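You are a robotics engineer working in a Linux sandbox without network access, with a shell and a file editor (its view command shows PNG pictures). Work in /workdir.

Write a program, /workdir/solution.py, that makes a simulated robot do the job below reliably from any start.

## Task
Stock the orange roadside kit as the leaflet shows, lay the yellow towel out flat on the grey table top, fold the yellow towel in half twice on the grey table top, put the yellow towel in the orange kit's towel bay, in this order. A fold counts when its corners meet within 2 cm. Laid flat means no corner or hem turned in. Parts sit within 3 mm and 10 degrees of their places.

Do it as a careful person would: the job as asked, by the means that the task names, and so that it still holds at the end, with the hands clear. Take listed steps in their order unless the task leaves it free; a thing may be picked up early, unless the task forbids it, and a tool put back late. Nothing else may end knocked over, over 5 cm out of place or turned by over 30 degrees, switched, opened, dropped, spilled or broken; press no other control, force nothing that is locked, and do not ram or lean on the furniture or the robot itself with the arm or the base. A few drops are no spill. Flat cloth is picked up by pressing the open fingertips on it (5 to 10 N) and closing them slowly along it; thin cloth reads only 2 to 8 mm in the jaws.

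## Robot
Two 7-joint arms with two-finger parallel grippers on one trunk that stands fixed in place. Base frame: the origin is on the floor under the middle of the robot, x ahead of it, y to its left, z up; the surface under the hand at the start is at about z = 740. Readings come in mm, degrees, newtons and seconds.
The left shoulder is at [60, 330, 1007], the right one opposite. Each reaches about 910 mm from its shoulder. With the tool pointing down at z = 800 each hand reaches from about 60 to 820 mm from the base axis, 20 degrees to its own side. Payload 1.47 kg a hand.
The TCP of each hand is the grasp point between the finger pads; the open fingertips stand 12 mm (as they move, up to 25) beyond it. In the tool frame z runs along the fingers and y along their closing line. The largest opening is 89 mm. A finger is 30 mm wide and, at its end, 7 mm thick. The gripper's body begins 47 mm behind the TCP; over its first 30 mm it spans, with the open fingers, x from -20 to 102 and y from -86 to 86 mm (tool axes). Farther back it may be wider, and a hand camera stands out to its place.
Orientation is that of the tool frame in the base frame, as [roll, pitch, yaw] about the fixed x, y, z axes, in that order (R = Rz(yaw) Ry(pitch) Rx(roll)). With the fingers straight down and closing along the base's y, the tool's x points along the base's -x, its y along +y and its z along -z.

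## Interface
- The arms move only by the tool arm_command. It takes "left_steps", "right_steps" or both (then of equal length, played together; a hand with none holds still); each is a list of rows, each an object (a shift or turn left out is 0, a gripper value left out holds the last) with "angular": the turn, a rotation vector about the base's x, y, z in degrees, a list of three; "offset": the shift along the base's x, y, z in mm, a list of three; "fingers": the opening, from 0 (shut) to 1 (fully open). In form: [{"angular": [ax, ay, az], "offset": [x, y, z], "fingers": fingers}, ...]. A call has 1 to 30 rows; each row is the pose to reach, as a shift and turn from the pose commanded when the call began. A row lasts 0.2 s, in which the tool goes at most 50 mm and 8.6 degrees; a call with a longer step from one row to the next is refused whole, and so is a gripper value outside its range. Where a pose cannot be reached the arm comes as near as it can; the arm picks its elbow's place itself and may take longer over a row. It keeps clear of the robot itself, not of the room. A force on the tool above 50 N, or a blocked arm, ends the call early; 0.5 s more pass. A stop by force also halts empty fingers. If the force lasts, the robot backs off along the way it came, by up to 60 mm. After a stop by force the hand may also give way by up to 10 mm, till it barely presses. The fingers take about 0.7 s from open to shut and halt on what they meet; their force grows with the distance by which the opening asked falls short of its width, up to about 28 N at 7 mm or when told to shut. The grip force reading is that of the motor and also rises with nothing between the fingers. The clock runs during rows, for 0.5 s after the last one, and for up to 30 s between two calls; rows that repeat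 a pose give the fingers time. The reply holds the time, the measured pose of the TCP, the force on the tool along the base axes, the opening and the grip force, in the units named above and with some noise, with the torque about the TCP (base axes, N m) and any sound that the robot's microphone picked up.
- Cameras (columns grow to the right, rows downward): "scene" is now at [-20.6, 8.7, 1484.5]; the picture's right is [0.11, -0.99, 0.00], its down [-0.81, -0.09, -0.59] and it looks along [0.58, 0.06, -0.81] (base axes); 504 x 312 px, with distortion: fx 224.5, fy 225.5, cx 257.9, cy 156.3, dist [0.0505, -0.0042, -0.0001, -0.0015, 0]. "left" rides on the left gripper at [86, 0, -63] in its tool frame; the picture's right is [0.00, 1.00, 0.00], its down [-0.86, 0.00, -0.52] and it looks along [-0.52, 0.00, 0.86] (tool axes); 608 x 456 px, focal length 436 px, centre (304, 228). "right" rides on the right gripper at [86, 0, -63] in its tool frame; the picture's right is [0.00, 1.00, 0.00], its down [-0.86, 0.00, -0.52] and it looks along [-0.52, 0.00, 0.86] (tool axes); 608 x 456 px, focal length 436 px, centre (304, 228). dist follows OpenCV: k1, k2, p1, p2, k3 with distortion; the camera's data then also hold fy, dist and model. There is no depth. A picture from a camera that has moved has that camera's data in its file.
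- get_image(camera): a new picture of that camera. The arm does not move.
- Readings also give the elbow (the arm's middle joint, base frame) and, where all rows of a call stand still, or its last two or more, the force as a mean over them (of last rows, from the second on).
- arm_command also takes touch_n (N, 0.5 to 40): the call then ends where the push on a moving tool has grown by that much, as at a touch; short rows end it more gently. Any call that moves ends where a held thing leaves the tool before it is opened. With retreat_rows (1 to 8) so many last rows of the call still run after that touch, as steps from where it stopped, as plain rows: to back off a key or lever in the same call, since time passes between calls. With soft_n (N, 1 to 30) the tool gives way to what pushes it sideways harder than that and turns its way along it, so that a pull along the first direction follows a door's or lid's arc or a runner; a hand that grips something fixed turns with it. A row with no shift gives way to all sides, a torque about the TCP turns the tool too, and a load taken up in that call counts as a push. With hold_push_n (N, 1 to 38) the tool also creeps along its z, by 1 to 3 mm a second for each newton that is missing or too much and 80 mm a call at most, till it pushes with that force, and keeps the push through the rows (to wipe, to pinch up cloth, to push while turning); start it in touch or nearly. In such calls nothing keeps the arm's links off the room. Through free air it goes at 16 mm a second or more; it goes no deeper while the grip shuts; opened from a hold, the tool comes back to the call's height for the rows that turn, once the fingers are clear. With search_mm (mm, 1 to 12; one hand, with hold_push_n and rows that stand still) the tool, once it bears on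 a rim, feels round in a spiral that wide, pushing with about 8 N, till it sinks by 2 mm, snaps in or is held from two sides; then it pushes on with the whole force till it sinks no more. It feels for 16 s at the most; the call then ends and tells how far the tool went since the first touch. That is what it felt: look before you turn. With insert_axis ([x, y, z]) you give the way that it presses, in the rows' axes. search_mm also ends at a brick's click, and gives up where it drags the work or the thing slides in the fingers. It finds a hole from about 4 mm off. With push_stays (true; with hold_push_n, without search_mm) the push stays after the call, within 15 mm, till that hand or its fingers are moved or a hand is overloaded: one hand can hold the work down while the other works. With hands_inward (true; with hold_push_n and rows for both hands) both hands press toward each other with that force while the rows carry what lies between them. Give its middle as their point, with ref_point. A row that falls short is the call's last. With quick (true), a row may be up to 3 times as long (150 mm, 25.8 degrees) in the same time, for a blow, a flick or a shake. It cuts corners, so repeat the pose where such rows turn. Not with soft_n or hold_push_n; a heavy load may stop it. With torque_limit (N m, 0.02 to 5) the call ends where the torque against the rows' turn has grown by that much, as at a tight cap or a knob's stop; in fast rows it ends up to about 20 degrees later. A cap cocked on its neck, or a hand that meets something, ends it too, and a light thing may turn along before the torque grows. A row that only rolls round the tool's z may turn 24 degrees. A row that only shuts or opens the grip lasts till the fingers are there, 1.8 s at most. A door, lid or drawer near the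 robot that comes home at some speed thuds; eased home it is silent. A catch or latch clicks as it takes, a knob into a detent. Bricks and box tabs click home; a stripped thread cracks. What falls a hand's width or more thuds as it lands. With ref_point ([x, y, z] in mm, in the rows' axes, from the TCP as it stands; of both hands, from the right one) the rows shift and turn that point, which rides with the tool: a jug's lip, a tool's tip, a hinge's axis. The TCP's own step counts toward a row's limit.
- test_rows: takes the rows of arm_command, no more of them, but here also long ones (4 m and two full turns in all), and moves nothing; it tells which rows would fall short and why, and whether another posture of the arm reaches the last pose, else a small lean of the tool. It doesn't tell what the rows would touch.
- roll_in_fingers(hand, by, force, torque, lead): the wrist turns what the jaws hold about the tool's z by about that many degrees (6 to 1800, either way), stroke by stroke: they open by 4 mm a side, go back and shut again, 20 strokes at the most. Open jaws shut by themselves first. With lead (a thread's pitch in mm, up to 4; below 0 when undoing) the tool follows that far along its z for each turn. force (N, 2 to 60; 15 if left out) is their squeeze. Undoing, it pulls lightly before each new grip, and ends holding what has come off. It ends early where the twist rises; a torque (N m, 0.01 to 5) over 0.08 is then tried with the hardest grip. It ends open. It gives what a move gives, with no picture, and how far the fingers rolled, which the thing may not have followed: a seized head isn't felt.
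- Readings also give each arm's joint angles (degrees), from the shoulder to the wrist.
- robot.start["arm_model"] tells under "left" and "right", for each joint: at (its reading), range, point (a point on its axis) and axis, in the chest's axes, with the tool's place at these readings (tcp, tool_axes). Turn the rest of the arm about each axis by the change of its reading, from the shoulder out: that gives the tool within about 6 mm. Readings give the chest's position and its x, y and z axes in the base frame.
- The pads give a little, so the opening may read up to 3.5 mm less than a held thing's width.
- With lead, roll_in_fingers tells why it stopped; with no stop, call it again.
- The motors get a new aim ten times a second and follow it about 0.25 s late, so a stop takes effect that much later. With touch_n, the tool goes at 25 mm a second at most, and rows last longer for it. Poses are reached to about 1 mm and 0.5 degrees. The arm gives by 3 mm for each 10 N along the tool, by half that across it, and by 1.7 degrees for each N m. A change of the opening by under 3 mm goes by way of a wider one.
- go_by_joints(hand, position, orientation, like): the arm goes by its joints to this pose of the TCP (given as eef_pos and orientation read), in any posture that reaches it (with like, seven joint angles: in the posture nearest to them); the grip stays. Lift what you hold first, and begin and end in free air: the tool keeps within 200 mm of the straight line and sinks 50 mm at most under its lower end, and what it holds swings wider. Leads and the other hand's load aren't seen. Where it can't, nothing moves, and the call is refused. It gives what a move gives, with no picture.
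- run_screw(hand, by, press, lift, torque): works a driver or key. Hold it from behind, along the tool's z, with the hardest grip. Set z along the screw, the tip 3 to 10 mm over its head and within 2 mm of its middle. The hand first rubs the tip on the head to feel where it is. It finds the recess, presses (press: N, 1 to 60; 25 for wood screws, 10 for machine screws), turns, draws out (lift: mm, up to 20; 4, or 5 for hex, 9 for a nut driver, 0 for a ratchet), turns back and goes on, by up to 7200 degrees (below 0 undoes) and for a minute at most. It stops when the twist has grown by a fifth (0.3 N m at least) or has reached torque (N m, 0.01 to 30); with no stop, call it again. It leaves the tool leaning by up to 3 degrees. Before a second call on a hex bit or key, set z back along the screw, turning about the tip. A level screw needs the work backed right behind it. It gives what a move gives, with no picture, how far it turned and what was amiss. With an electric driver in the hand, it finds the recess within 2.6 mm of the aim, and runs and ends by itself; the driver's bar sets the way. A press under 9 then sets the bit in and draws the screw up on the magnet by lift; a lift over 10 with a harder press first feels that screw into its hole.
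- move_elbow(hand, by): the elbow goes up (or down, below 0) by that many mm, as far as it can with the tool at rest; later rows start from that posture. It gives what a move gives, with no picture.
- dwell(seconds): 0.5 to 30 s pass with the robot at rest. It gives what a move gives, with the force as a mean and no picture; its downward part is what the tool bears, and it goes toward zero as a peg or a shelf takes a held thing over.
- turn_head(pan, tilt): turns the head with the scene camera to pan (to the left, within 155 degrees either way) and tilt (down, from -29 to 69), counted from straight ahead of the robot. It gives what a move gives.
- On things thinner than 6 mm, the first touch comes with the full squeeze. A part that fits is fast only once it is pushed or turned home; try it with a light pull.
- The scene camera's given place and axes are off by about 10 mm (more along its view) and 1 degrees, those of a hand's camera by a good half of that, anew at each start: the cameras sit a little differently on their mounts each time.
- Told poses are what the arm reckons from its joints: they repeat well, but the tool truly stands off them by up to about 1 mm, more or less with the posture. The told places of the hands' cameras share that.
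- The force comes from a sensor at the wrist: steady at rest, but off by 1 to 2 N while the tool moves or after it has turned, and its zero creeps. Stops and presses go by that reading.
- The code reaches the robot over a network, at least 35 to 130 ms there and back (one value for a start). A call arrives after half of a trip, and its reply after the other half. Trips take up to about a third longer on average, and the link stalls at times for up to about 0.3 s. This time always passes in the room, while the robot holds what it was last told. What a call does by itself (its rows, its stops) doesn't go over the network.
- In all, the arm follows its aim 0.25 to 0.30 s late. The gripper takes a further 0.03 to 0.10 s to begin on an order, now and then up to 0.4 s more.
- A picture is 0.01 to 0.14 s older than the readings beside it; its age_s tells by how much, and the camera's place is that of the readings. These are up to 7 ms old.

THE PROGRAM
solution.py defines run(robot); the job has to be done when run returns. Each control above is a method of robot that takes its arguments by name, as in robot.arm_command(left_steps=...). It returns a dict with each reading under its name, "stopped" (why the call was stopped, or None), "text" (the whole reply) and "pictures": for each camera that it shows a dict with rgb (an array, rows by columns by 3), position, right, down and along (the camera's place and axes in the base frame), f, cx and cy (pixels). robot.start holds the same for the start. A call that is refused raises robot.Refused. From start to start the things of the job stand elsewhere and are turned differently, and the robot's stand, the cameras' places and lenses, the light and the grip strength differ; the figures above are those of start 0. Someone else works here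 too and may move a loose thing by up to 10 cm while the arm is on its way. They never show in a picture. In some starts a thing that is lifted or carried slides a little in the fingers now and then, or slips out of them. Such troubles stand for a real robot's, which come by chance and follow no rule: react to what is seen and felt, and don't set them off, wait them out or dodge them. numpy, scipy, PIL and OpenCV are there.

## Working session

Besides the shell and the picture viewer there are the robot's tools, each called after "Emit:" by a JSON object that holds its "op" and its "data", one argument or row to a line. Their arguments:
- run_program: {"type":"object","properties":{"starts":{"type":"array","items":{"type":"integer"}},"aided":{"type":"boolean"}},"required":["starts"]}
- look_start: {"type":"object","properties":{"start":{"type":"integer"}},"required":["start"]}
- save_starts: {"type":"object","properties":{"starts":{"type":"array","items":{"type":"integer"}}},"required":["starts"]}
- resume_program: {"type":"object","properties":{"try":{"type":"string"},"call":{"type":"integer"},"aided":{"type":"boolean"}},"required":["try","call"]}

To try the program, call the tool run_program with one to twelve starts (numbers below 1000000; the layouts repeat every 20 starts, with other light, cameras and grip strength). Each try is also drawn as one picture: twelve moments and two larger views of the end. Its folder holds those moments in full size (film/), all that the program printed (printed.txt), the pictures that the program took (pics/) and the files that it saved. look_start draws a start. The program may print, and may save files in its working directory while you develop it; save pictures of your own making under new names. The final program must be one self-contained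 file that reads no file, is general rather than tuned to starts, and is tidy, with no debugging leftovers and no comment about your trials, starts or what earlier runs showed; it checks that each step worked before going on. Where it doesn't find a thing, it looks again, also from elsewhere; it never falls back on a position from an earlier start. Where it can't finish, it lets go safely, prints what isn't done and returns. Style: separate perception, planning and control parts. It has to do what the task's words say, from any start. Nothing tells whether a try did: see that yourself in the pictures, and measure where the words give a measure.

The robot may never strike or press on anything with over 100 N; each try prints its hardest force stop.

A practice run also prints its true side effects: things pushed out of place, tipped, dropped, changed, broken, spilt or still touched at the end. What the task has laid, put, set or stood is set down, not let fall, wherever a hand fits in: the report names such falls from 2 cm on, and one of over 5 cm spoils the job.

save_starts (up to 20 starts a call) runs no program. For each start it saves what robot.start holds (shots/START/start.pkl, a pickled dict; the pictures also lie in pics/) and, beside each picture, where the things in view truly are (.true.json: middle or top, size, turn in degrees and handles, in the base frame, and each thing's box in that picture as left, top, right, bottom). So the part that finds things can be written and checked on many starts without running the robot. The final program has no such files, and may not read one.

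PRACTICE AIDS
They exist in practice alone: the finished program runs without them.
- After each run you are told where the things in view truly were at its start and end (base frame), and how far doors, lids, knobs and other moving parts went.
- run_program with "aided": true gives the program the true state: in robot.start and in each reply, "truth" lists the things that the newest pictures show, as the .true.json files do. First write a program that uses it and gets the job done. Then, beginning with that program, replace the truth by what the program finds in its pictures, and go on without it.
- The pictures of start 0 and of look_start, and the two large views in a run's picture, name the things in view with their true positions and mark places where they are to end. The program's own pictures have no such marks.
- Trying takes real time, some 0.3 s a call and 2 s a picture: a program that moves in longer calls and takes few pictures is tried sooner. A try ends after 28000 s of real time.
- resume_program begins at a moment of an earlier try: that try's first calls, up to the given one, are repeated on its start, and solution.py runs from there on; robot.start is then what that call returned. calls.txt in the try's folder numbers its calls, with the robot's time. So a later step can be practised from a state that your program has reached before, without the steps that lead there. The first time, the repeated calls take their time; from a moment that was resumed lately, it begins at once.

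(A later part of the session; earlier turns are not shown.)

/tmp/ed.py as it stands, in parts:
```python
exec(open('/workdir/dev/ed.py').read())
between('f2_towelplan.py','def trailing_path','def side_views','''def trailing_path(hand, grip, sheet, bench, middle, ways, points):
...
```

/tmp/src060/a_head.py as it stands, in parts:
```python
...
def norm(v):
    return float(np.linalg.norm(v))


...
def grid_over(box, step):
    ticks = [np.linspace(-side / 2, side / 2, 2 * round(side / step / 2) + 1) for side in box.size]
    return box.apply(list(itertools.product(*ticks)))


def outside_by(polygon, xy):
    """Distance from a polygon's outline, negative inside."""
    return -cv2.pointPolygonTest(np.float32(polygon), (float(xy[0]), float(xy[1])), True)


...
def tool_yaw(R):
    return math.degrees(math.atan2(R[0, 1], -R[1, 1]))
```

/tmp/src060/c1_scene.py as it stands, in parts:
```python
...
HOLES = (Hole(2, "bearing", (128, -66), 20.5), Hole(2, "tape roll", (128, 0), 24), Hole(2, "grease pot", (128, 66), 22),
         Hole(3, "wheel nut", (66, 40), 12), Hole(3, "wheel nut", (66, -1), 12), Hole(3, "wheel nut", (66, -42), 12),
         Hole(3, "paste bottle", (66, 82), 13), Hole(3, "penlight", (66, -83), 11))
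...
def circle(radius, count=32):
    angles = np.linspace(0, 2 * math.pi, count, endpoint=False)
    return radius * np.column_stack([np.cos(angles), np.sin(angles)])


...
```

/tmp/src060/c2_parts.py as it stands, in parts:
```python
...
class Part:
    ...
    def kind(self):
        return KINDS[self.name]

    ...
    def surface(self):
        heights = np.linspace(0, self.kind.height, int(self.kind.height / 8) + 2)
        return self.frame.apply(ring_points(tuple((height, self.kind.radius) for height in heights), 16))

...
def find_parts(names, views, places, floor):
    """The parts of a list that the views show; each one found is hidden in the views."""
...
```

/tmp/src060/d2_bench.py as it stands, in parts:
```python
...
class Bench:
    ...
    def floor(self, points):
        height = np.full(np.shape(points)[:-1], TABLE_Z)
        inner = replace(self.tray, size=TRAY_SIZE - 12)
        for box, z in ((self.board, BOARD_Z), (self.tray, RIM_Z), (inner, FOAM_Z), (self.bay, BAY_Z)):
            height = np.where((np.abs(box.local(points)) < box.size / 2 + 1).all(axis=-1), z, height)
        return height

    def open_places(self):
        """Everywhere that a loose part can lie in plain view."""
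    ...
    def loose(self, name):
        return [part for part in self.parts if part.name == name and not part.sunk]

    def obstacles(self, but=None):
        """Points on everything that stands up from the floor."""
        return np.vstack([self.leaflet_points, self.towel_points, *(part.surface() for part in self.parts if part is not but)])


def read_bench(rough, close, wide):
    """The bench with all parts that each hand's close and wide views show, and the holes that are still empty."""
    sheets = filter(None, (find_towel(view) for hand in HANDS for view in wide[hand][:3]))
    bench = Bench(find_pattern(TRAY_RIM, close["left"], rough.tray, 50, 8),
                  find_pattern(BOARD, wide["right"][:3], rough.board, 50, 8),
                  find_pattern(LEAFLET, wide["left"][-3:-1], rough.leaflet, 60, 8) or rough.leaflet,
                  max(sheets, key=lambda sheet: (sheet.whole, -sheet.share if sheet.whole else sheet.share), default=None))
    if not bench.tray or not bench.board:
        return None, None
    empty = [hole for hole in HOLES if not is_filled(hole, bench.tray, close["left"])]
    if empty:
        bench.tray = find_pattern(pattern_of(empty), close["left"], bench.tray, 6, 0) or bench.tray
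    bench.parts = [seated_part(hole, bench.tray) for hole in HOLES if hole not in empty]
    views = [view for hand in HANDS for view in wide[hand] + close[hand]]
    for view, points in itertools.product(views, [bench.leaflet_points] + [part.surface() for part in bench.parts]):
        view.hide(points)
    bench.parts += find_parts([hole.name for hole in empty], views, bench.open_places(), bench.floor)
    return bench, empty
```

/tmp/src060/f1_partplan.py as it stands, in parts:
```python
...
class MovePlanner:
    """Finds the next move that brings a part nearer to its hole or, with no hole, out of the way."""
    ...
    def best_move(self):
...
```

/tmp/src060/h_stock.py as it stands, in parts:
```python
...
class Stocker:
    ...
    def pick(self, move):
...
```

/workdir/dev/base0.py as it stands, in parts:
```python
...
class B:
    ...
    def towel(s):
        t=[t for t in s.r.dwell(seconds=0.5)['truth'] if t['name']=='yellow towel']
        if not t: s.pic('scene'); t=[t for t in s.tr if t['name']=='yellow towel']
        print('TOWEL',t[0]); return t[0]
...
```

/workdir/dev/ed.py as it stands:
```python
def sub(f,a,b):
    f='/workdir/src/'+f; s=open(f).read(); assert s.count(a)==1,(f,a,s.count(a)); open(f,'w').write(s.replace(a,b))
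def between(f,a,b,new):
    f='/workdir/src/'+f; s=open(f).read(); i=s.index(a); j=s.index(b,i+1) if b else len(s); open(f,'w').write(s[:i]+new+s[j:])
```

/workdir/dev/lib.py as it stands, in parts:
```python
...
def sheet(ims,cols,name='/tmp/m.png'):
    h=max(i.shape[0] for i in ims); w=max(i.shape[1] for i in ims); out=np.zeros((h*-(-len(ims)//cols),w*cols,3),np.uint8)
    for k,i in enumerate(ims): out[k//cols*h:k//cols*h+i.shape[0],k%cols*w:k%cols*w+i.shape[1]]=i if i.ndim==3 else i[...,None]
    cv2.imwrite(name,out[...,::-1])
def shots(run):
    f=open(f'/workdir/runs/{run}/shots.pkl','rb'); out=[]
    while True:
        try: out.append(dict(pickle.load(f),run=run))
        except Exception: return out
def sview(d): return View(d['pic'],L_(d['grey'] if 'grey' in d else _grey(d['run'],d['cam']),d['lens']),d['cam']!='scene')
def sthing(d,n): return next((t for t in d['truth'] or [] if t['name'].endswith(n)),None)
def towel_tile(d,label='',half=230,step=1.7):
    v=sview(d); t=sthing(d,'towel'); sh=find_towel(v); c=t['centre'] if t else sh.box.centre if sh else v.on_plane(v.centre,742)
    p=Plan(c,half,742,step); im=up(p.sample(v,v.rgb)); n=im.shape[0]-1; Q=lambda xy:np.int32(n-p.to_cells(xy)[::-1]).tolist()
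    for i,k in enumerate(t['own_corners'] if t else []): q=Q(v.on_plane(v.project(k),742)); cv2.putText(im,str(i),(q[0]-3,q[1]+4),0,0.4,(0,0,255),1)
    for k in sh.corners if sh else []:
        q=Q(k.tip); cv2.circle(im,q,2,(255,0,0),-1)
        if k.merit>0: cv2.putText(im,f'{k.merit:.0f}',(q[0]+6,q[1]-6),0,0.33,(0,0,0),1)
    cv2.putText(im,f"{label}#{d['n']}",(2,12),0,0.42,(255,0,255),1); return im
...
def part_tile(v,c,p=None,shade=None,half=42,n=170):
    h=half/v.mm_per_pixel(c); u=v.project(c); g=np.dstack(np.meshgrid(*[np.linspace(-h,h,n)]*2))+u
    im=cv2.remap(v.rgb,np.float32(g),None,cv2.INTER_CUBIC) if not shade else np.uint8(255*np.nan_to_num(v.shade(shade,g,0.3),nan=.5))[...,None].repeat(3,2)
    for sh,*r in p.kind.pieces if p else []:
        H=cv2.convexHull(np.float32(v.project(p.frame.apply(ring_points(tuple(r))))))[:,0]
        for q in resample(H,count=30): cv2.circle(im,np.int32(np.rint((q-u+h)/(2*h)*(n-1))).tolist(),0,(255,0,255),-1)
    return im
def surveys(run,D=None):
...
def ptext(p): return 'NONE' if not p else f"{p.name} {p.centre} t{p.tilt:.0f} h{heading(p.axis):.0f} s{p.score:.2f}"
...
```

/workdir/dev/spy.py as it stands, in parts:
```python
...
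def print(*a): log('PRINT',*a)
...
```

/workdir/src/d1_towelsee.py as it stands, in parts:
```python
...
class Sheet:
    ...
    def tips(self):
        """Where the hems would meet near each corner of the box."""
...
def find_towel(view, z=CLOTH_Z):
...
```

View /tmp/m.png

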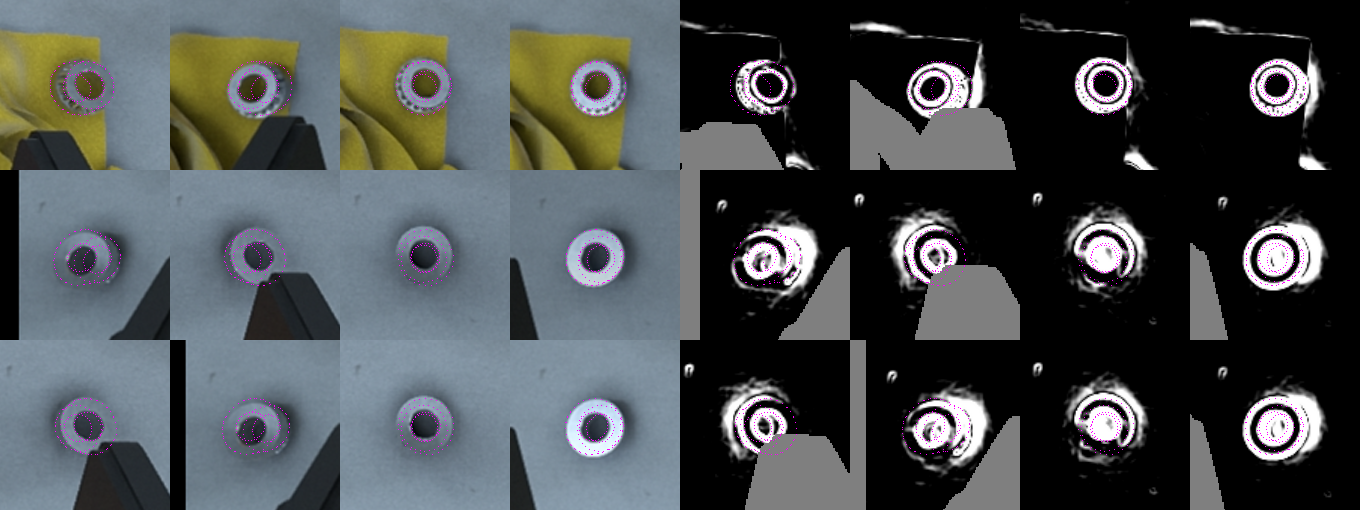

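```bash
cd /workdir; cp -r src /tmp/src061; cat > /tmp/e.py <<'E'
exec(open('/workdir/dev/ed.py').read())
sub('d2_bench.py','''        """Points on everything that stands up from the floor."""
        return np.vstack([self.leaflet_points, self.towel_points, *(part.surface() for part in self.parts if part is not but)])
''','''        """Points on everything that stands up from the floor, but for one part and the cloth on which it lies."""
        cloth = self.towel_points
        if but and self.towel and outside_by(self.towel.outline, but.centre) < but.kind.radius + 3:
            cloth = cloth[np.linalg.norm((cloth - but.centre)[:, :2], axis=1) > 62]
        return np.vstack([self.leaflet_points, cloth, *(part.surface() for part in self.parts if part is not but)])
''')
sub('d2_bench.py','''    bench.parts += find_parts([hole.name for hole in empty], views, bench.open_places(), bench.floor)
''','''    bench.parts += find_parts([hole.name for hole in empty], views, bench.open_places(), bench.floor)
    if bench.towel and not any(part.name == "bearing" for part in bench.parts):
        bench.parts += find_parts(["bearing"], views, grid_over(bench.towel.box, 5), bench.floor)
''')
E
python /tmp/e.py; cat > /tmp/a.py <<'E'
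exec(open('/workdir/dev/lib.py').read())
for n,rough,close,wide,g in list(surveys('061_start242'))[1:3]:
    b,e=read_bench(rough,close,wide); p=b.loose('bearing')[0]; m=MovePlanner(HOLES[0],p,b).best_move()
    print(ptext(p),outside_by(b.towel.outline,p.centre),m and (m.hand,m.pick.p,tool_yaw(m.pick.R),m.final))
E
python /tmp/a.py; cat dev/tv.py; python dev/tv.py 061 240,244,250 7
```

```text
bearing [562.3 -34.9 747.5] t0 h0 s0.57 16.5596670066172 ('left', array([562.3, -34.9, 768.2]), -30.00000000000003, True)
bearing [562.9 -32.5 753.2] t0 h0 s0.49 15.99515911854559 ('left', array([562.9, -32.5, 773.9]), -30.00000000000003, True)
"python3 dev/tv.py 025 20,26 [cols]: all towel looks"
exec(open('/workdir/dev/lib.py').read())
ims=[]
for s in sys.argv[2].split(','):
    for d in shots(f'{sys.argv[1]}_start{s}'):
        if d['stack'] and d['stack'][-1].startswith('look') and any(x.startswith(('spread','fold','stow')) for x in d['stack']): ims.append(towel_tile(d,s+' '+d['stack'][-2][:9]))
sheet(ims,int(sys.argv[3]) if len(sys.argv)>3 else 6)
```

View /tmp/m.png

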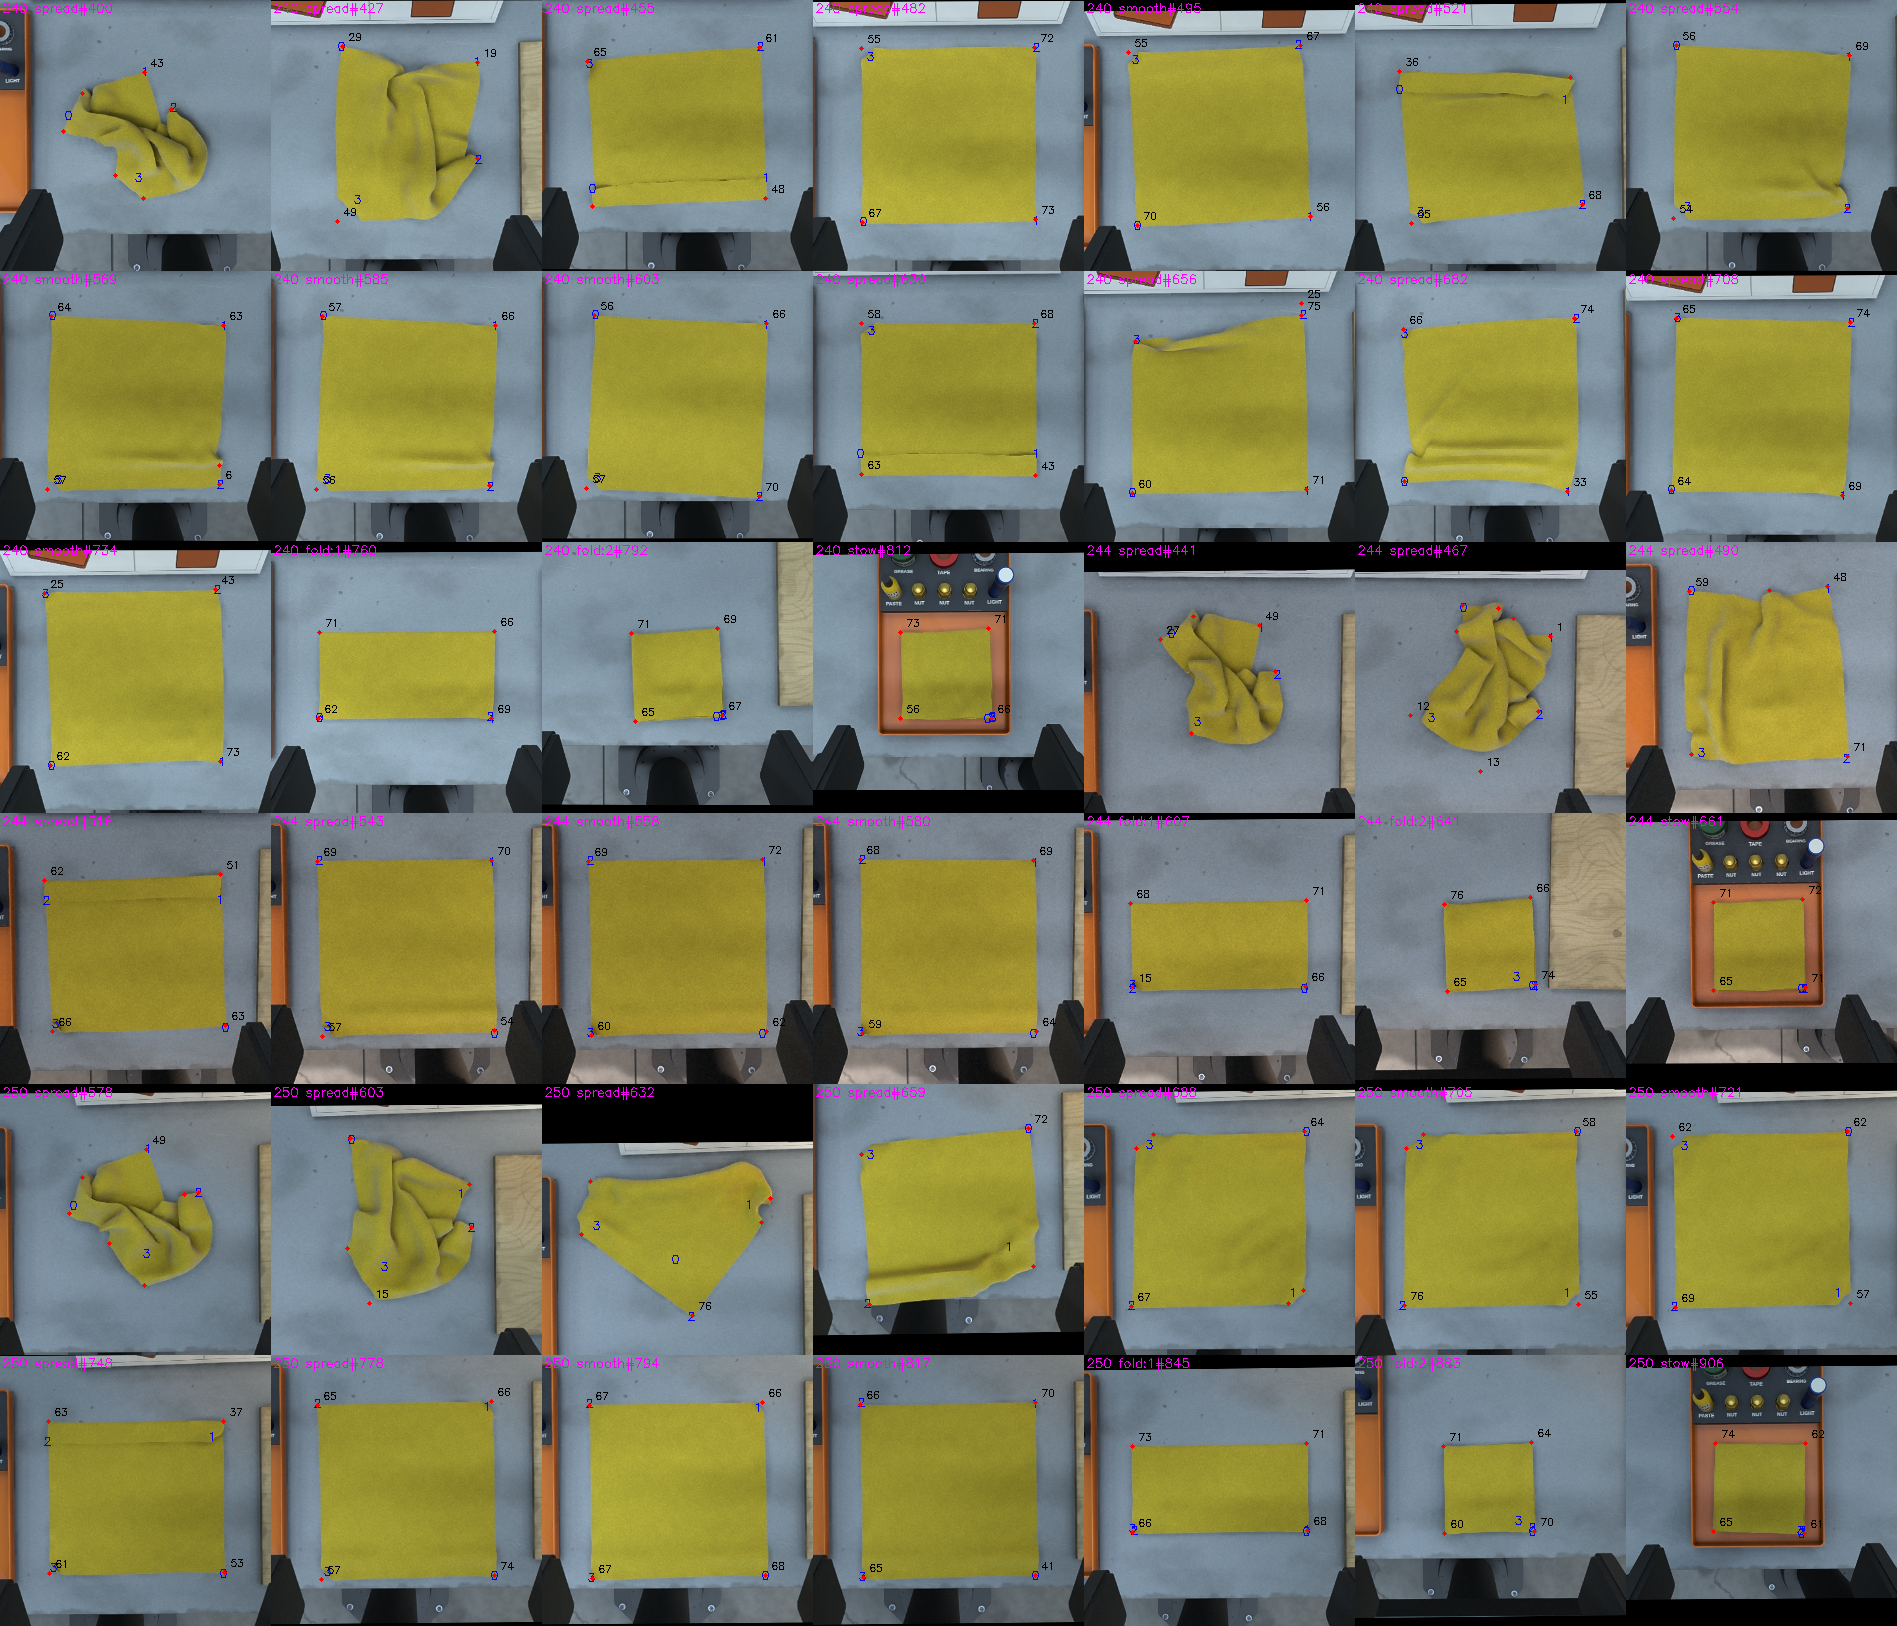

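```bash
cd /workdir; cat > /tmp/a.py <<'E'
exec(open('/workdir/dev/lib.py').read())
import os,multiprocessing as mp
def one(r):
    D=[d for d in shots(r) if d['stack'] and d['stack'][-1].startswith('look') and d['stack'][0].startswith(('spread','fold','stow')) and sthing(d,'towel')]
    o=[];ims=[]
    for d in D:
        K=np.array(sthing(d,'towel')['own_corners']); v=sview(d); sh=find_towel(v); st=d['stack'][-2]
        if st.startswith(('fold','stow')):
            dd=np.linalg.norm(K[:,None]-K,axis=2); o.append(f"|{st[-1]}:{dd[dd<200].max():.0f}"); continue
        if len(ims)<4:
            im=part_tile(v,K[3],half=70,n=120); cv2.circle(im,(60,60),2,(255,0,0),-1); cv2.putText(im,f"{r[1:3]}_{r[9:]} z{K[3,2]-740:.0f}",(2,12),0,0.4,(255,0,255),1); ims.append(im)
        if sh.share>.93:
            fl=[]
            for c in range(4):
                k=np.linalg.norm(sh.tips-K[c,:2],axis=1).argmin(); e=norm(sh.tips[k]-K[c,:2])
                if e>9 or K[c,2]>747: fl.append(f"{c}{['nR','fR','fL','nL'][k]}z{K[c,2]-740:.0f}d{e:.0f}")
            o.append(('W' if st=='smooth' else '')+'['+' '.join(fl)+']')
        else: o.append(f"{sh.share*100:.0f}i{-outside_by(sh.outline,K[3]):.0f}")
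    return r[1:3]+'_'+r[9:]+' '+' '.join(o),ims
R=[os.path.basename(r) for r in sorted(glob.glob('/workdir/runs/06[01]_start*')+glob.glob('/workdir/runs/059_start*'))]
out=[x for x in mp.Pool(4).map(one,R) if len(x[1])==4]
for t,_ in out: print(t[:330])
sheet([i for _,ims in out for i in ims],12)
E
nproc; time python /tmp/a.py; cp /tmp/a.py dev/curl.py
```

```text
2
59_200 33i22 60i20 80i3 [3fLz17d11] |1:32 |2:27 |2:15 |w:10
59_203 36i14 51i11 73i5 [] |1:10 |2:13 |w:7
59_205 35i40 65i28 83i-4 [] |1:5 20i-1 26i8 30i3 32i4 33i6 35i14 39i14 43i22 39i14 39i15 41i11 40i-4 44i-1 38i-5 37i-4
59_207 34i11 53i11 83i-2 [] |1:11 |2:9 |2:34 26i2 21i7 25i44 30i59 47i10 48i10 68i10 68i9 81i10 [3nLz16d13] |1:23
59_208 34i37 41i35 35i38 58i35 71i-1 [] |1:5 |2:10 |w:5
59_212 33i-2 59i-3 39i-3 37i-2 53i-6 79i20 [2nRz9d3] |1:5 |2:14 |w:7
59_213 36i23 52i22 60i-3 [1fRz1d27] W[1fRz1d26] W[1fRz1d28] 87i1 [1fRz11d18] W[1fRz12d6] |1:28 |2:25 |w:25
59_215 39i-12 40i2 29i28 28i14 43i16 43i13 36i-2 41i-1 37i21 47i28 80i38 80i22 [] |1:9 |2:14
59_218 36i50 56i49 45i-2 43i-0 37i-2 36i-3 31i-4 30i-4 35i-3 48i-3 75i-3 [] |1:2 19i-1 19i-2 29i-3
60_10 36i41 49i39 80i-2 [] 87i-0 [] |1:2 |2:12 26i-1 31i-2 26i16 34i2 34i2 49i11 52i38 47i-3 69i66 69i68 86i2 [2fLz1d67 3fRz8d3] W[2fLz1d39] W[2fLz1d37]
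60_15 35i38 44i38 86i-2 [] |1:5 |2:16 26i-0 54i23 54i23 58i22 64i9 [1fRz33d6 3nLz1d22] W[1fRz32d5 3nLz1d22] W[3nLz1d22] 85i24 [3nLz16d10] |1:22 50i8 55i26 78i1 []
60_221 34i-1 34i23 36i49 53i-1 84i1 [3nLz22d32] W[3nLz20d14] W[3nLz19d12] |1:25 |2:26 49i3 50i12
60_225 35i39 71i33 87i-1 [] |1:3 51i1 87i-3 [] |1:3 |2:13 |w:6
60_238 36i48 58i47 54i49 92i-4 [1fRz1d25] W[1fRz1d22] W[1fRz1d22] 87i1 [1fRz11d21] W[1fRz14d9] |1:4 |2:9 |w:7
60_26 35i33 53i29 84i-2 [] |1:5 |2:14 25i1 33i-4 38i44 45i-5 45i-5 51i-7 51i-5 55i-2 45i-3 54i-2 80i13 76i-4 [1nRz3d10 2nLz3d19 3fLz13d1]
60_30 36i43 50i40 70i36 [3fLz1d32] W[3fLz2d47] 86i8 [3nRz14d28] [3nRz14d27] [3nRz14d27] [3nRz14d27] [3nRz14d29]
60_35 34i38 42i37 70i-1 [] |1:5 |2:14 26i0 35i-4 46i-4 35i51 34i51 42i-3 57i-2 29i-3 31i-6 24i-2 42i13 42i13 45i2
60_46 35i33 55i29 84i-1 [] |1:6 |2:14 25i-2 38i-3 38i-3 82i-2 [] [] 87i1 [] W[] |1:5 51i3 86i-3 [] |1:6 |2:14 26i2
60_50 36i42 46i38 74i-4 [1nRz13d11] |1:20 |2:32 27i1 31i5 26i-3 60i27 60i27 64i17 92i4 [3nRz1d39] W[3nRz1d36] W[3nRz1d50] 84i5 [3fLz12d27] W[3fLz20d14] |1:4 50i-3 84i10 84i-3
60_6 35i34 52i28 82i-2 [] |1:6 |2:17 25i-1 36i-4 36i-5 39i-4 40i-5 43i0 38i15 30i15 26i28 37i0 29i23 37i37 37i37 46i-5 41i6
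61_240 33i21 67i20 85i4 [3fLz11d22] W[3fLz14d21] 80i8 [2nRz1d11 3nLz1d29] W[3nLz1d25] W[3nLz1d25] W[3nLz1d25] 87i6 [2fRz2d25 3fLz9d13] 90i2 [3fLz14d7] W[3fLz15d9] |1:5 |2:12 |w:10
61_244 34i12 39i12 85i7 88i6 [3nLz13d21] W[3nLz18d13] W[3nLz18d12] |1:19 |2:37 |w:6
61_246 35i29 54i29 85i-2 [] |1:6 |2:15 |w:7
61_247 34i12 52i10 85i-4 [2fRz1d10] W[] W[] |1:7 49i0 29i23 26i13 36i-3 43i3 43i3 43i10 41i12 53i10 84i11 [1fLz13d13 3nRz1d27] W[1fLz11d5 3nRz1d27] 84i6 [0fLz1d12 3fRz10d28] W[3fRz16d13] |1:29
61_249 34i17 49i18 55i-3 55i-3 65i-2 [] |1:8 |2:17 |w:6
61_250 36i42 48i40 59i26 88i8 [1nRz1d26 3fLz1d22] W[1nRz1d30 3fLz1d22] W[1nRz1d28 3fLz1d22] 87i3 [1fRz13d14 3nLz10d20] W[1fRz13d14 3nLz11d6] W[1fRz11d5 3nLz11d7] |1:14 |2:32 |w:7
61_251 37i38 23i14 20i25 25i13 33i-2 47i12 47i12 44i57 44i48 42i12 80i24 [3fRz1d46] W[3fRz1d49] 86i5 84i14 [3nRz24d29] W[3nRz9d6] 81i16 [] |1:9 |2:15 |w:11
61_254 35i36 52i37 86i-3 [] |1:6 |2:16 |w:11
61_256 36i43 59i41 68i35 [] |1:9 |2:13 |w:7
61_257 35i47 63i41 87i-1 [] |1:4 50i-4 48i-1 48i5 54i6 91i-0 92i-1 W[] |1:10 49i-3 31i2 33i4 33i6 32i13 33i17 29i6
61_259 37i33 55i23 72i-5 [1nRz11d14] W[1nRz9d8] W[1nRz9d8] |1:13 50i-2 54i17 54i16 53i1 58i-3 86i11 81i6 92i11 74i8 [2nRz1d17] 74i9 [3fLz15d9] W[3fLz12d3] |1:5
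real	0m18.343s
user	0m26.169s
sys	0m2.903s
```

View /tmp/m.png

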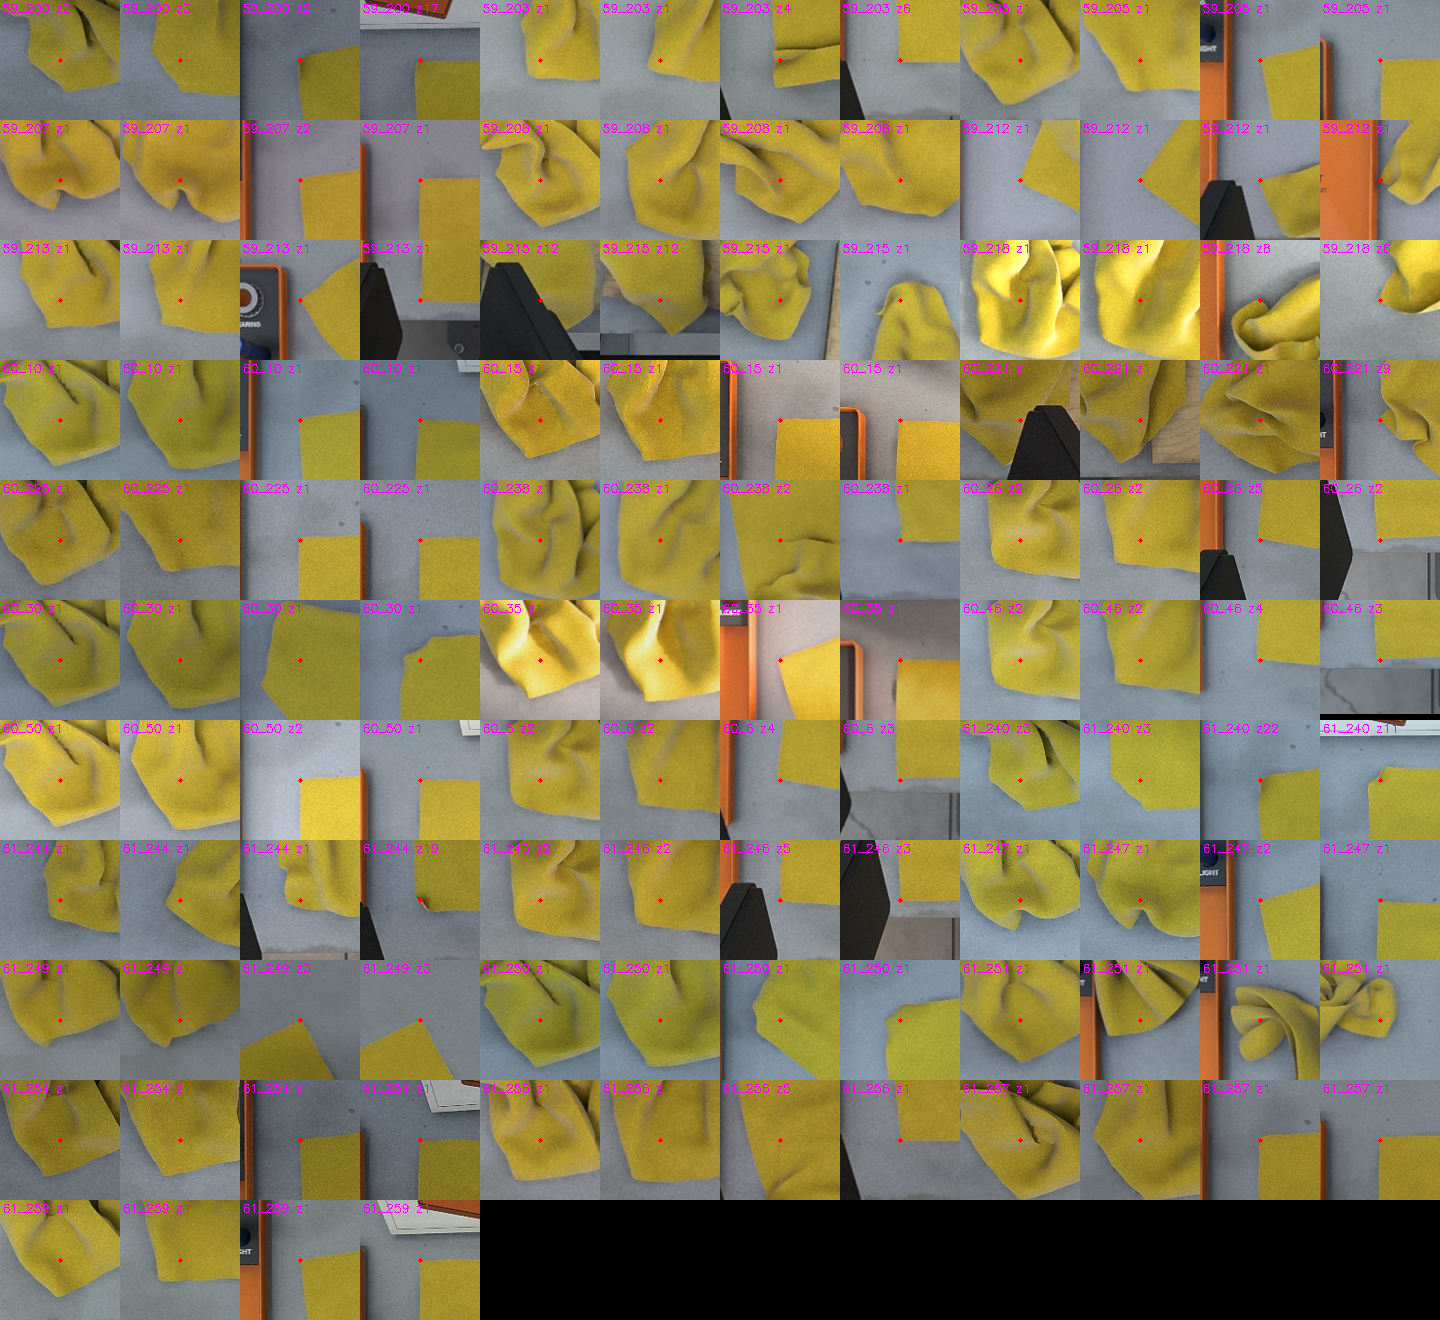

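```bash
cd /workdir && wc -l src/*.py && cat src/i_towel.py
```

```text
   133 src/a_head.py
   219 src/b_camera.py
   117 src/c1_scene.py
   282 src/c2_parts.py
   255 src/d1_towelsee.py
    97 src/d2_bench.py
    92 src/e_reach.py
    64 src/f0_bench.py
   181 src/f1_partplan.py
   242 src/f2_towelplan.py
   210 src/g_rig.py
   218 src/h_stock.py
   281 src/i_towel.py
    70 src/j_job.py
  2461 total
# =============================================================================
# Control: the towel
# =============================================================================

class Folder:
    """Spreads, folds and stows the towel; it remembers where the hands could not get, and how often it has creased it."""

    def __init__(self, rig):
        self.rig, self.bench = rig, None
        self.unreached, self.creases = [], 0

    def look(self, hand, centre, yaw, tilt, distance, z=CLOTH_Z):
        self.rig.travel({hand: viewing(at_height(centre, TABLE_Z), yaw, tilt, distance)}, FULL_OPENING, rest=2)
        return find_towel(self.rig.picture(hand), z)

    def look_at_all(self, centre, distance=480.0, z=CLOTH_Z):
        """The whole outline, sought from other places if it is not where it was left."""
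        self.rig.park("right")
        for _ in range(3):
            sheet = self.look("left", centre, 0, 31, distance, z)
            if sheet and sheet.whole:
                return sheet
            if not sheet:
                self.rig.park("left")
            seen = sheet or find_towel(self.rig.picture("scene"))
            centre, distance = seen.box.centre - [25, 0] if seen else self.bench.middle, 520.0
        if not sheet:
            raise Trouble("the towel is not in sight")
        return sheet

    def examine(self):
        """The towel seen from above and, where it seems flat from there, also from both sides."""
        sheet = self.look_at_all(self.bench.middle)
        if not lies_flat(sheet):
            return sheet
        self.rig.travel(side_views(sheet.box), FULL_OPENING, rest=2)
        return with_curls(sheet, self.rig.picture("right"), self.rig.picture("left"))

    def hover(self, grips, opening):
        rig, bench = self.rig, self.bench
        self.unreached.append(np.mean([grip.spot for grip in grips.values()], axis=0))
        if len(grips) == 2 and grips["left"].spot[1] - grips["right"].spot[1] < 200:
            rig.travel(above(lead_in(grips), bench, 170), opening)
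            rig.move(above(grips, bench, 110))
        else:
            rig.travel(above(grips, bench, 130), opening)
        rig.move(above(grips, bench, tip_length(opening) + 10), speed=28, rest=3)
        rig.tare(grips)
        self.unreached.clear()

    def press(self, hands, opening, push):
        """Set the fingertips down from just above the cloth, until both bear about the same."""
        rig = self.rig
        rig.glide({hand: rig.aim[hand].shifted(-8 * UP) for hand in hands})
        rig.fingers(hands, [opening] * 3, hold_push_n=rig.push_reading(hands, push))
        for _ in range(4):
            if all(abs(rig.rocking(hand)) < 0.06 and rig.force(hand)[2] > 0.6 * push for hand in hands):
                break
            rig.bear(hands, opening, push, rows=2)

    def gather(self, hands, how):
        """Push up a ridge, clamp it and lift it a little; tells if all grips are good."""
        rig = self.rig
        self.press(hands, how.openings[0], PINCH_PUSH)
        for opening in how.openings[1:]:
            rig.bear(hands, opening, PINCH_PUSH)
        rig.fingers(hands, [0])
        rig.glide({hand: rig.aim[hand].shifted(17 * UP) for hand in hands}, speed=10)
        return all(how.widths[0] < rig.width(hand) < how.widths[1] for hand in hands)

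    def pinch(self, grips, how):
        self.hover(grips, how.openings[0])
        return self.gather(grips, how)

    def pinch_strip(self, grips):
        """The left hand pinches the crease and draws it on, which arches both plies between the right fingertips."""
        rig, way = self.rig, at_height(along(grips["left"].yaw), 0)
        self.hover(grips, CREASE_PINCH.openings[0])
        rig.fingers(["right"], ARCH_PINCH.openings[:1])
        if not self.gather(["left"], CREASE_PINCH):
            return False
        depths = []
        for draw in ARCHING_DRAWS:
            rig.move({hand: rig.aim[hand].shifted(draw * way) for hand in HANDS}, speed=7)
            depths.append(arch_depth(rig.picture("right"), Box(rig.aim["right"].p[:2], grips["right"].yaw)))
            if depths[-1] > ARCH_DEPTH or depths[-1] < max(depths):
                break
        self.creases += 1
        return self.gather(["right"], ARCH_PINCH if self.creases < 3 else CREASED_ARCH_PINCH)

    def unpinch(self, hands, drift=(0.0, 0.0)):
        """Set a ridge down and spread it out with the fingertips, which meanwhile drift to one side."""
        rig = self.rig
        rig.glide({hand: Pose(at_height(rig.aim[hand].p, self.bench.floor(rig.aim[hand].p) + 36),
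                              tool_axes(tool_yaw(rig.aim[hand].R))) for hand in hands}, speed=10, rest=3)
        rig.tare(hands)
        rig.glide({hand: rig.aim[hand].shifted(-7 * UP) for hand in hands})
        rig.fingers(hands, [10])
        rig.bear(hands, 10, 8, rows=2)
        for opening in (28, 46, 58):
            rig.bear(hands, opening, 8, drift=at_height(drift, 0) / 3)
        rig.glide({hand: leaned(hand, rig.aim[hand].raised(TABLE_Z + 140)) for hand in hands}, speed=25)

    def part_hands(self):
        aim = self.rig.aim
        self.rig.glide({hand: leaned(hand, aim[hand].shifted([0, 90 * SIDE[hand], 0]).raised(TABLE_Z + 180))
                        if aim[hand].p[2] < TABLE_Z + 180 else aim[hand] for hand in HANDS})

    def release(self, hands, opening):
        """Open, and draw the fingers off the cloth along their own length, the hands parting a little."""
        rig = self.rig
        rig.fingers(hands, [opening])
        middle = np.mean([rig.aim[hand].p for hand in hands], axis=0)
        paths = {}
        for hand in hands:
            aim, outward = rig.aim[hand], unit(rig.aim[hand].p - middle)
            paths[hand] = [aim.shifted(8 * outward - 62 * aim.R[:, 2]),
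                           Pose(at_height(aim.p + 25 * outward, TABLE_Z + 150), tool_axes(tool_yaw(aim.R)))]
        rig.glide({hand: [leaned(hand, pose, 5) for pose in path] for hand, path in paths.items()}, speed=22)

    def put_down(self):
        """Lower whatever cloth the hands hold onto the table and let go of it."""
        rig = self.rig
        holding = [hand for hand in HANDS if rig.is_pinching(hand)]
        if len(holding) == 1:
            rig.park(OTHER[holding[0]])
        if holding:
            middle = np.mean([rig.pose(hand).p[:2] for hand in holding], axis=0)
            grips = {hand: Grip(rig.pose(hand).p[:2] - middle, tool_yaw(rig.pose(hand).R)) for hand in holding}
            height = max(rig.pose(holding[0]).p[2] - TABLE_Z, 120)
            rig.glide(stroke(grips, self.bench.middle, 0, ((-80, height, 0), (30, 45, 0))), speed=25)
            self.release(holding, 50)

    def trail(self, sheet, middle, ways, points):
        """Let the towel hang from one corner, and lay it down in a line; gives where that corner ends."""
        hand, grip, _ = drawing_grips(sheet, self.bench, self.unreached) or (None, None, None)
        if not hand:
            return None
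        self.rig.park(OTHER[hand])
        if self.pinch({hand: grip}, CORNER_PINCH):
            self.rig.move({hand: trailing_path(hand, grip, sheet, self.bench, middle, ways, points)}, speed=20)
        self.unpinch([hand])
        return self.rig.aim[hand].p[:2]

    def move_aside(self):
        """Take the towel off whatever it may cover."""
        sheet = self.look_at_all(self.bench.middle)
        self.trail(sheet, np.array([self.bench.middle[0], freest_lane(sheet, self.bench)]), (0,), SHORT_TRAIL)

    def shake_out(self, sheet):
        """Trail the towel, each time by the end that hung lowest, until it lies at full length; gives its ends."""
        ends, sheet = None, by_free_corners(sheet)
        for _ in range(3):
            head = self.trail(sheet, self.bench.middle, (60, -60), LONG_TRAIL)
            if head is None:
                break
            sheet = self.look_at_all(self.bench.middle)
            tail = max(sheet.outline, key=lambda point: norm(point - head))
            ends, sheet = (tail, head), by_corners_near(sheet, tail)
            if norm(tail - head) > 320:
                break
        return ends

    def draw_out(self, hand, grip, goal):
        """Draw a corner out of a heap; gives from where to where."""
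        self.rig.park(OTHER[hand])
        if not self.pinch({hand: grip}, CORNER_PINCH):
            return None
        self.rig.move(stroke({hand: goal}, 0.0, 0, ((0, 55, 0),)), speed=25)
        self.unpinch([hand])
        return grip.spot, goal.spot

    def relay(self, sheet, grips, turn_over):
        """Hang the towel from two grips, draw it taut, and trail it onto the table; gives where the grips end."""
        rig, middle = self.rig, self.bench.middle
        if not self.pinch(grips, CORNER_PINCH):
            self.unpinch(HANDS)
            return grip_frame(grips).centre
        way = 180.0 * ((grip_frame(grips).local(sheet.outline.mean(axis=0))[0] > 0) != turn_over)
        rig.move(hanging_path(grips, middle, way), speed=30, rest=2)
        slack = 340 - norm(rig.aim["left"].p - rig.aim["right"].p)
        rig.glide({hand: rig.aim[hand].shifted([0, SIDE[hand] * slack / 2, 0]) for hand in HANDS}, speed=4, touch_n=2.0)
        if min(rig.width(hand) for hand in HANDS) < 0.6:
            raise Trouble("the towel slipped out of a hand")
        taut = abreast(in_frame(grips, grip_frame(grips)), norm(rig.aim["left"].p - rig.aim["right"].p) - 5)
        rig.move(stroke(taut, middle, way, LAY), speed=25)
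        self.unpinch(HANDS, along(way) * 36)
        return middle + along(way) * LAY[-1][0]

    def wipe(self, hand, grips, last):
        """Stroke along a hem with light fingertips while the other hand holds its far end down."""
        rig = self.rig
        self.hover(grips, WIPE_OPENING)
        self.press([OTHER[hand]], WIPE_OPENING, 12)
        self.press([hand], WIPE_OPENING, WIPE_PUSH)
        rig.shift(hand, at_height(last - grips[hand].spot, 0), speed=7, hold_push_n=rig.push_reading([hand], WIPE_PUSH))
        rig.glide({hand: leaned(hand, rig.aim[hand].raised(TABLE_Z + 130)) for hand in HANDS}, speed=25)
        self.part_hands()

    def smooth(self, sheet):
        """Wipe out the flaws of an open towel for as long as that helps; gives the towel as it then lies."""
        wiped = np.full(4, math.inf)
        while lies_open(sheet) and not self.unreached:
            flaws = sheet.flaws(np.where(np.isinf(wiped), SLIGHT_CURL, SET_CURL))
            plans = {index: wiping_grips(sheet, index, axis, self.bench) for index, axis in flaws.items()}
            index = next((index for index in plans if plans[index] and sheet.gaps[index] < wiped[index] - 5), None)
            if index is None:
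                break
            wiped[index] = sheet.gaps[index]
            self.wipe(*plans[index])
            sheet = self.examine()
        return sheet

    def spread(self):
        """Hang and lay the towel until it is flat; it is turned over where a flap may be tucked under."""
        tried, turn_over, drawn, heaped = [], True, None, 0
        for _ in range(16):
            sheet = self.smooth(self.examine())
            if lies_flat(sheet):
                return sheet
            turn_over, heaped = turn_over or lies_open(sheet), (heaped + 1) * (sheet.share < 0.62)
            shunned = tried[-2:] + self.unreached
            score, grips = spreading_grips(sheet if tried else by_free_corners(sheet), self.bench, shunned, drawn)
            drawing = drawing_grips(sheet, self.bench, shunned)
            ends = self.shake_out(sheet) if not drawn and (sheet.share < 0.3 or heaped > 5) else None
            if ends:
                tried, turn_over, drawn, heaped = [ends[1]], False, ends, 0
            elif drawing and (not grips or (sheet.share < 0.45 and score < 100 and not drawn)):
                tried, turn_over, drawn = tried + [drawing[1].spot], True, self.draw_out(*drawing)
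            elif grips:
                tried = tried[-1:] * (sheet.share < 0.45) + [self.relay(sheet, grips, turn_over)]
                turn_over, drawn = False, None
            else:
                raise Trouble("no corner of the towel is within reach")
            self.part_hands()
        raise Trouble("the towel does not lie flat")

    def take(self, sheet, folds, plan_grips, pinch, tries):
        """Pinch a towel that lies tidily with so many folds; gives it as last seen, and the grips."""
        for again in range(tries):
            if again:
                sheet = self.look_at_all(sheet.box.centre)
                if not (lies_folded(sheet, folds) if folds else lies_flat(sheet)):
                    raise Trouble("a pinch has rumpled the towel")
            grips = plan_grips(sheet.box)
            if not all(can_pinch(hand, grip, self.bench) for hand, grip in grips.items()):
                raise Trouble("the towel lies where it cannot be pinched")
            if pinch(grips):
                return sheet, grips
            self.unpinch(grips)
            self.part_hands()
        raise Trouble("the towel could not be pinched well")

    def fold(self, sheet, folds):
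        """Pinch both ends of the middle line, lift until the halves hang together, and lay them down."""
        rig = self.rig
        if folds == 1:
            sheet, grips = self.take(sheet, 0, first_fold_grips, functools.partial(self.pinch, how=HEM_PINCH), 4)
        else:
            sheet, grips = self.take(sheet, 1, second_fold_grips, self.pinch_strip, 1)
        paths = (first_fold_path if folds == 1 else second_fold_path)(in_frame(grips, sheet.box), self.bench)
        rig.move({hand: [rig.aim[hand].raised(path[0].p[2]), path[0]] for hand, path in paths.items()}, speed=25, rest=2)
        rig.move({hand: path[1:] for hand, path in paths.items()}, speed=20)
        self.release(HANDS, 22)
        self.part_hands()
        sheet = self.look_at_all(np.mean([pose.p for path in paths.values() for pose in path[-3:]], axis=0), 430)
        if not lies_folded(sheet, folds):
            raise Trouble("the corners of a fold do not meet")
        return sheet

    def stow(self, sheet):
        """Scoop up the last crease and draw the towel over the rim into its bay."""
        bay = self.bench.bay
        self.take(sheet, 2, scoop_grip, functools.partial(self.pinch, how=CREASE_SCOOP), 4)
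        self.rig.move(stroke({"left": Grip(np.zeros(2), bay.yaw)}, bay.apply([-6, 0]), bay.yaw + 90, STOW), speed=20)
        self.release(["left"], 22)
        sheet = self.look_at_all(bay.centre, 380, CLOTH_Z + 6)
        if not lies_folded(sheet, 2) or max(outside_by(bay.corners, point) for point in sheet.outline) > 3:
            raise Trouble("the towel does not lie folded in its bay")
```

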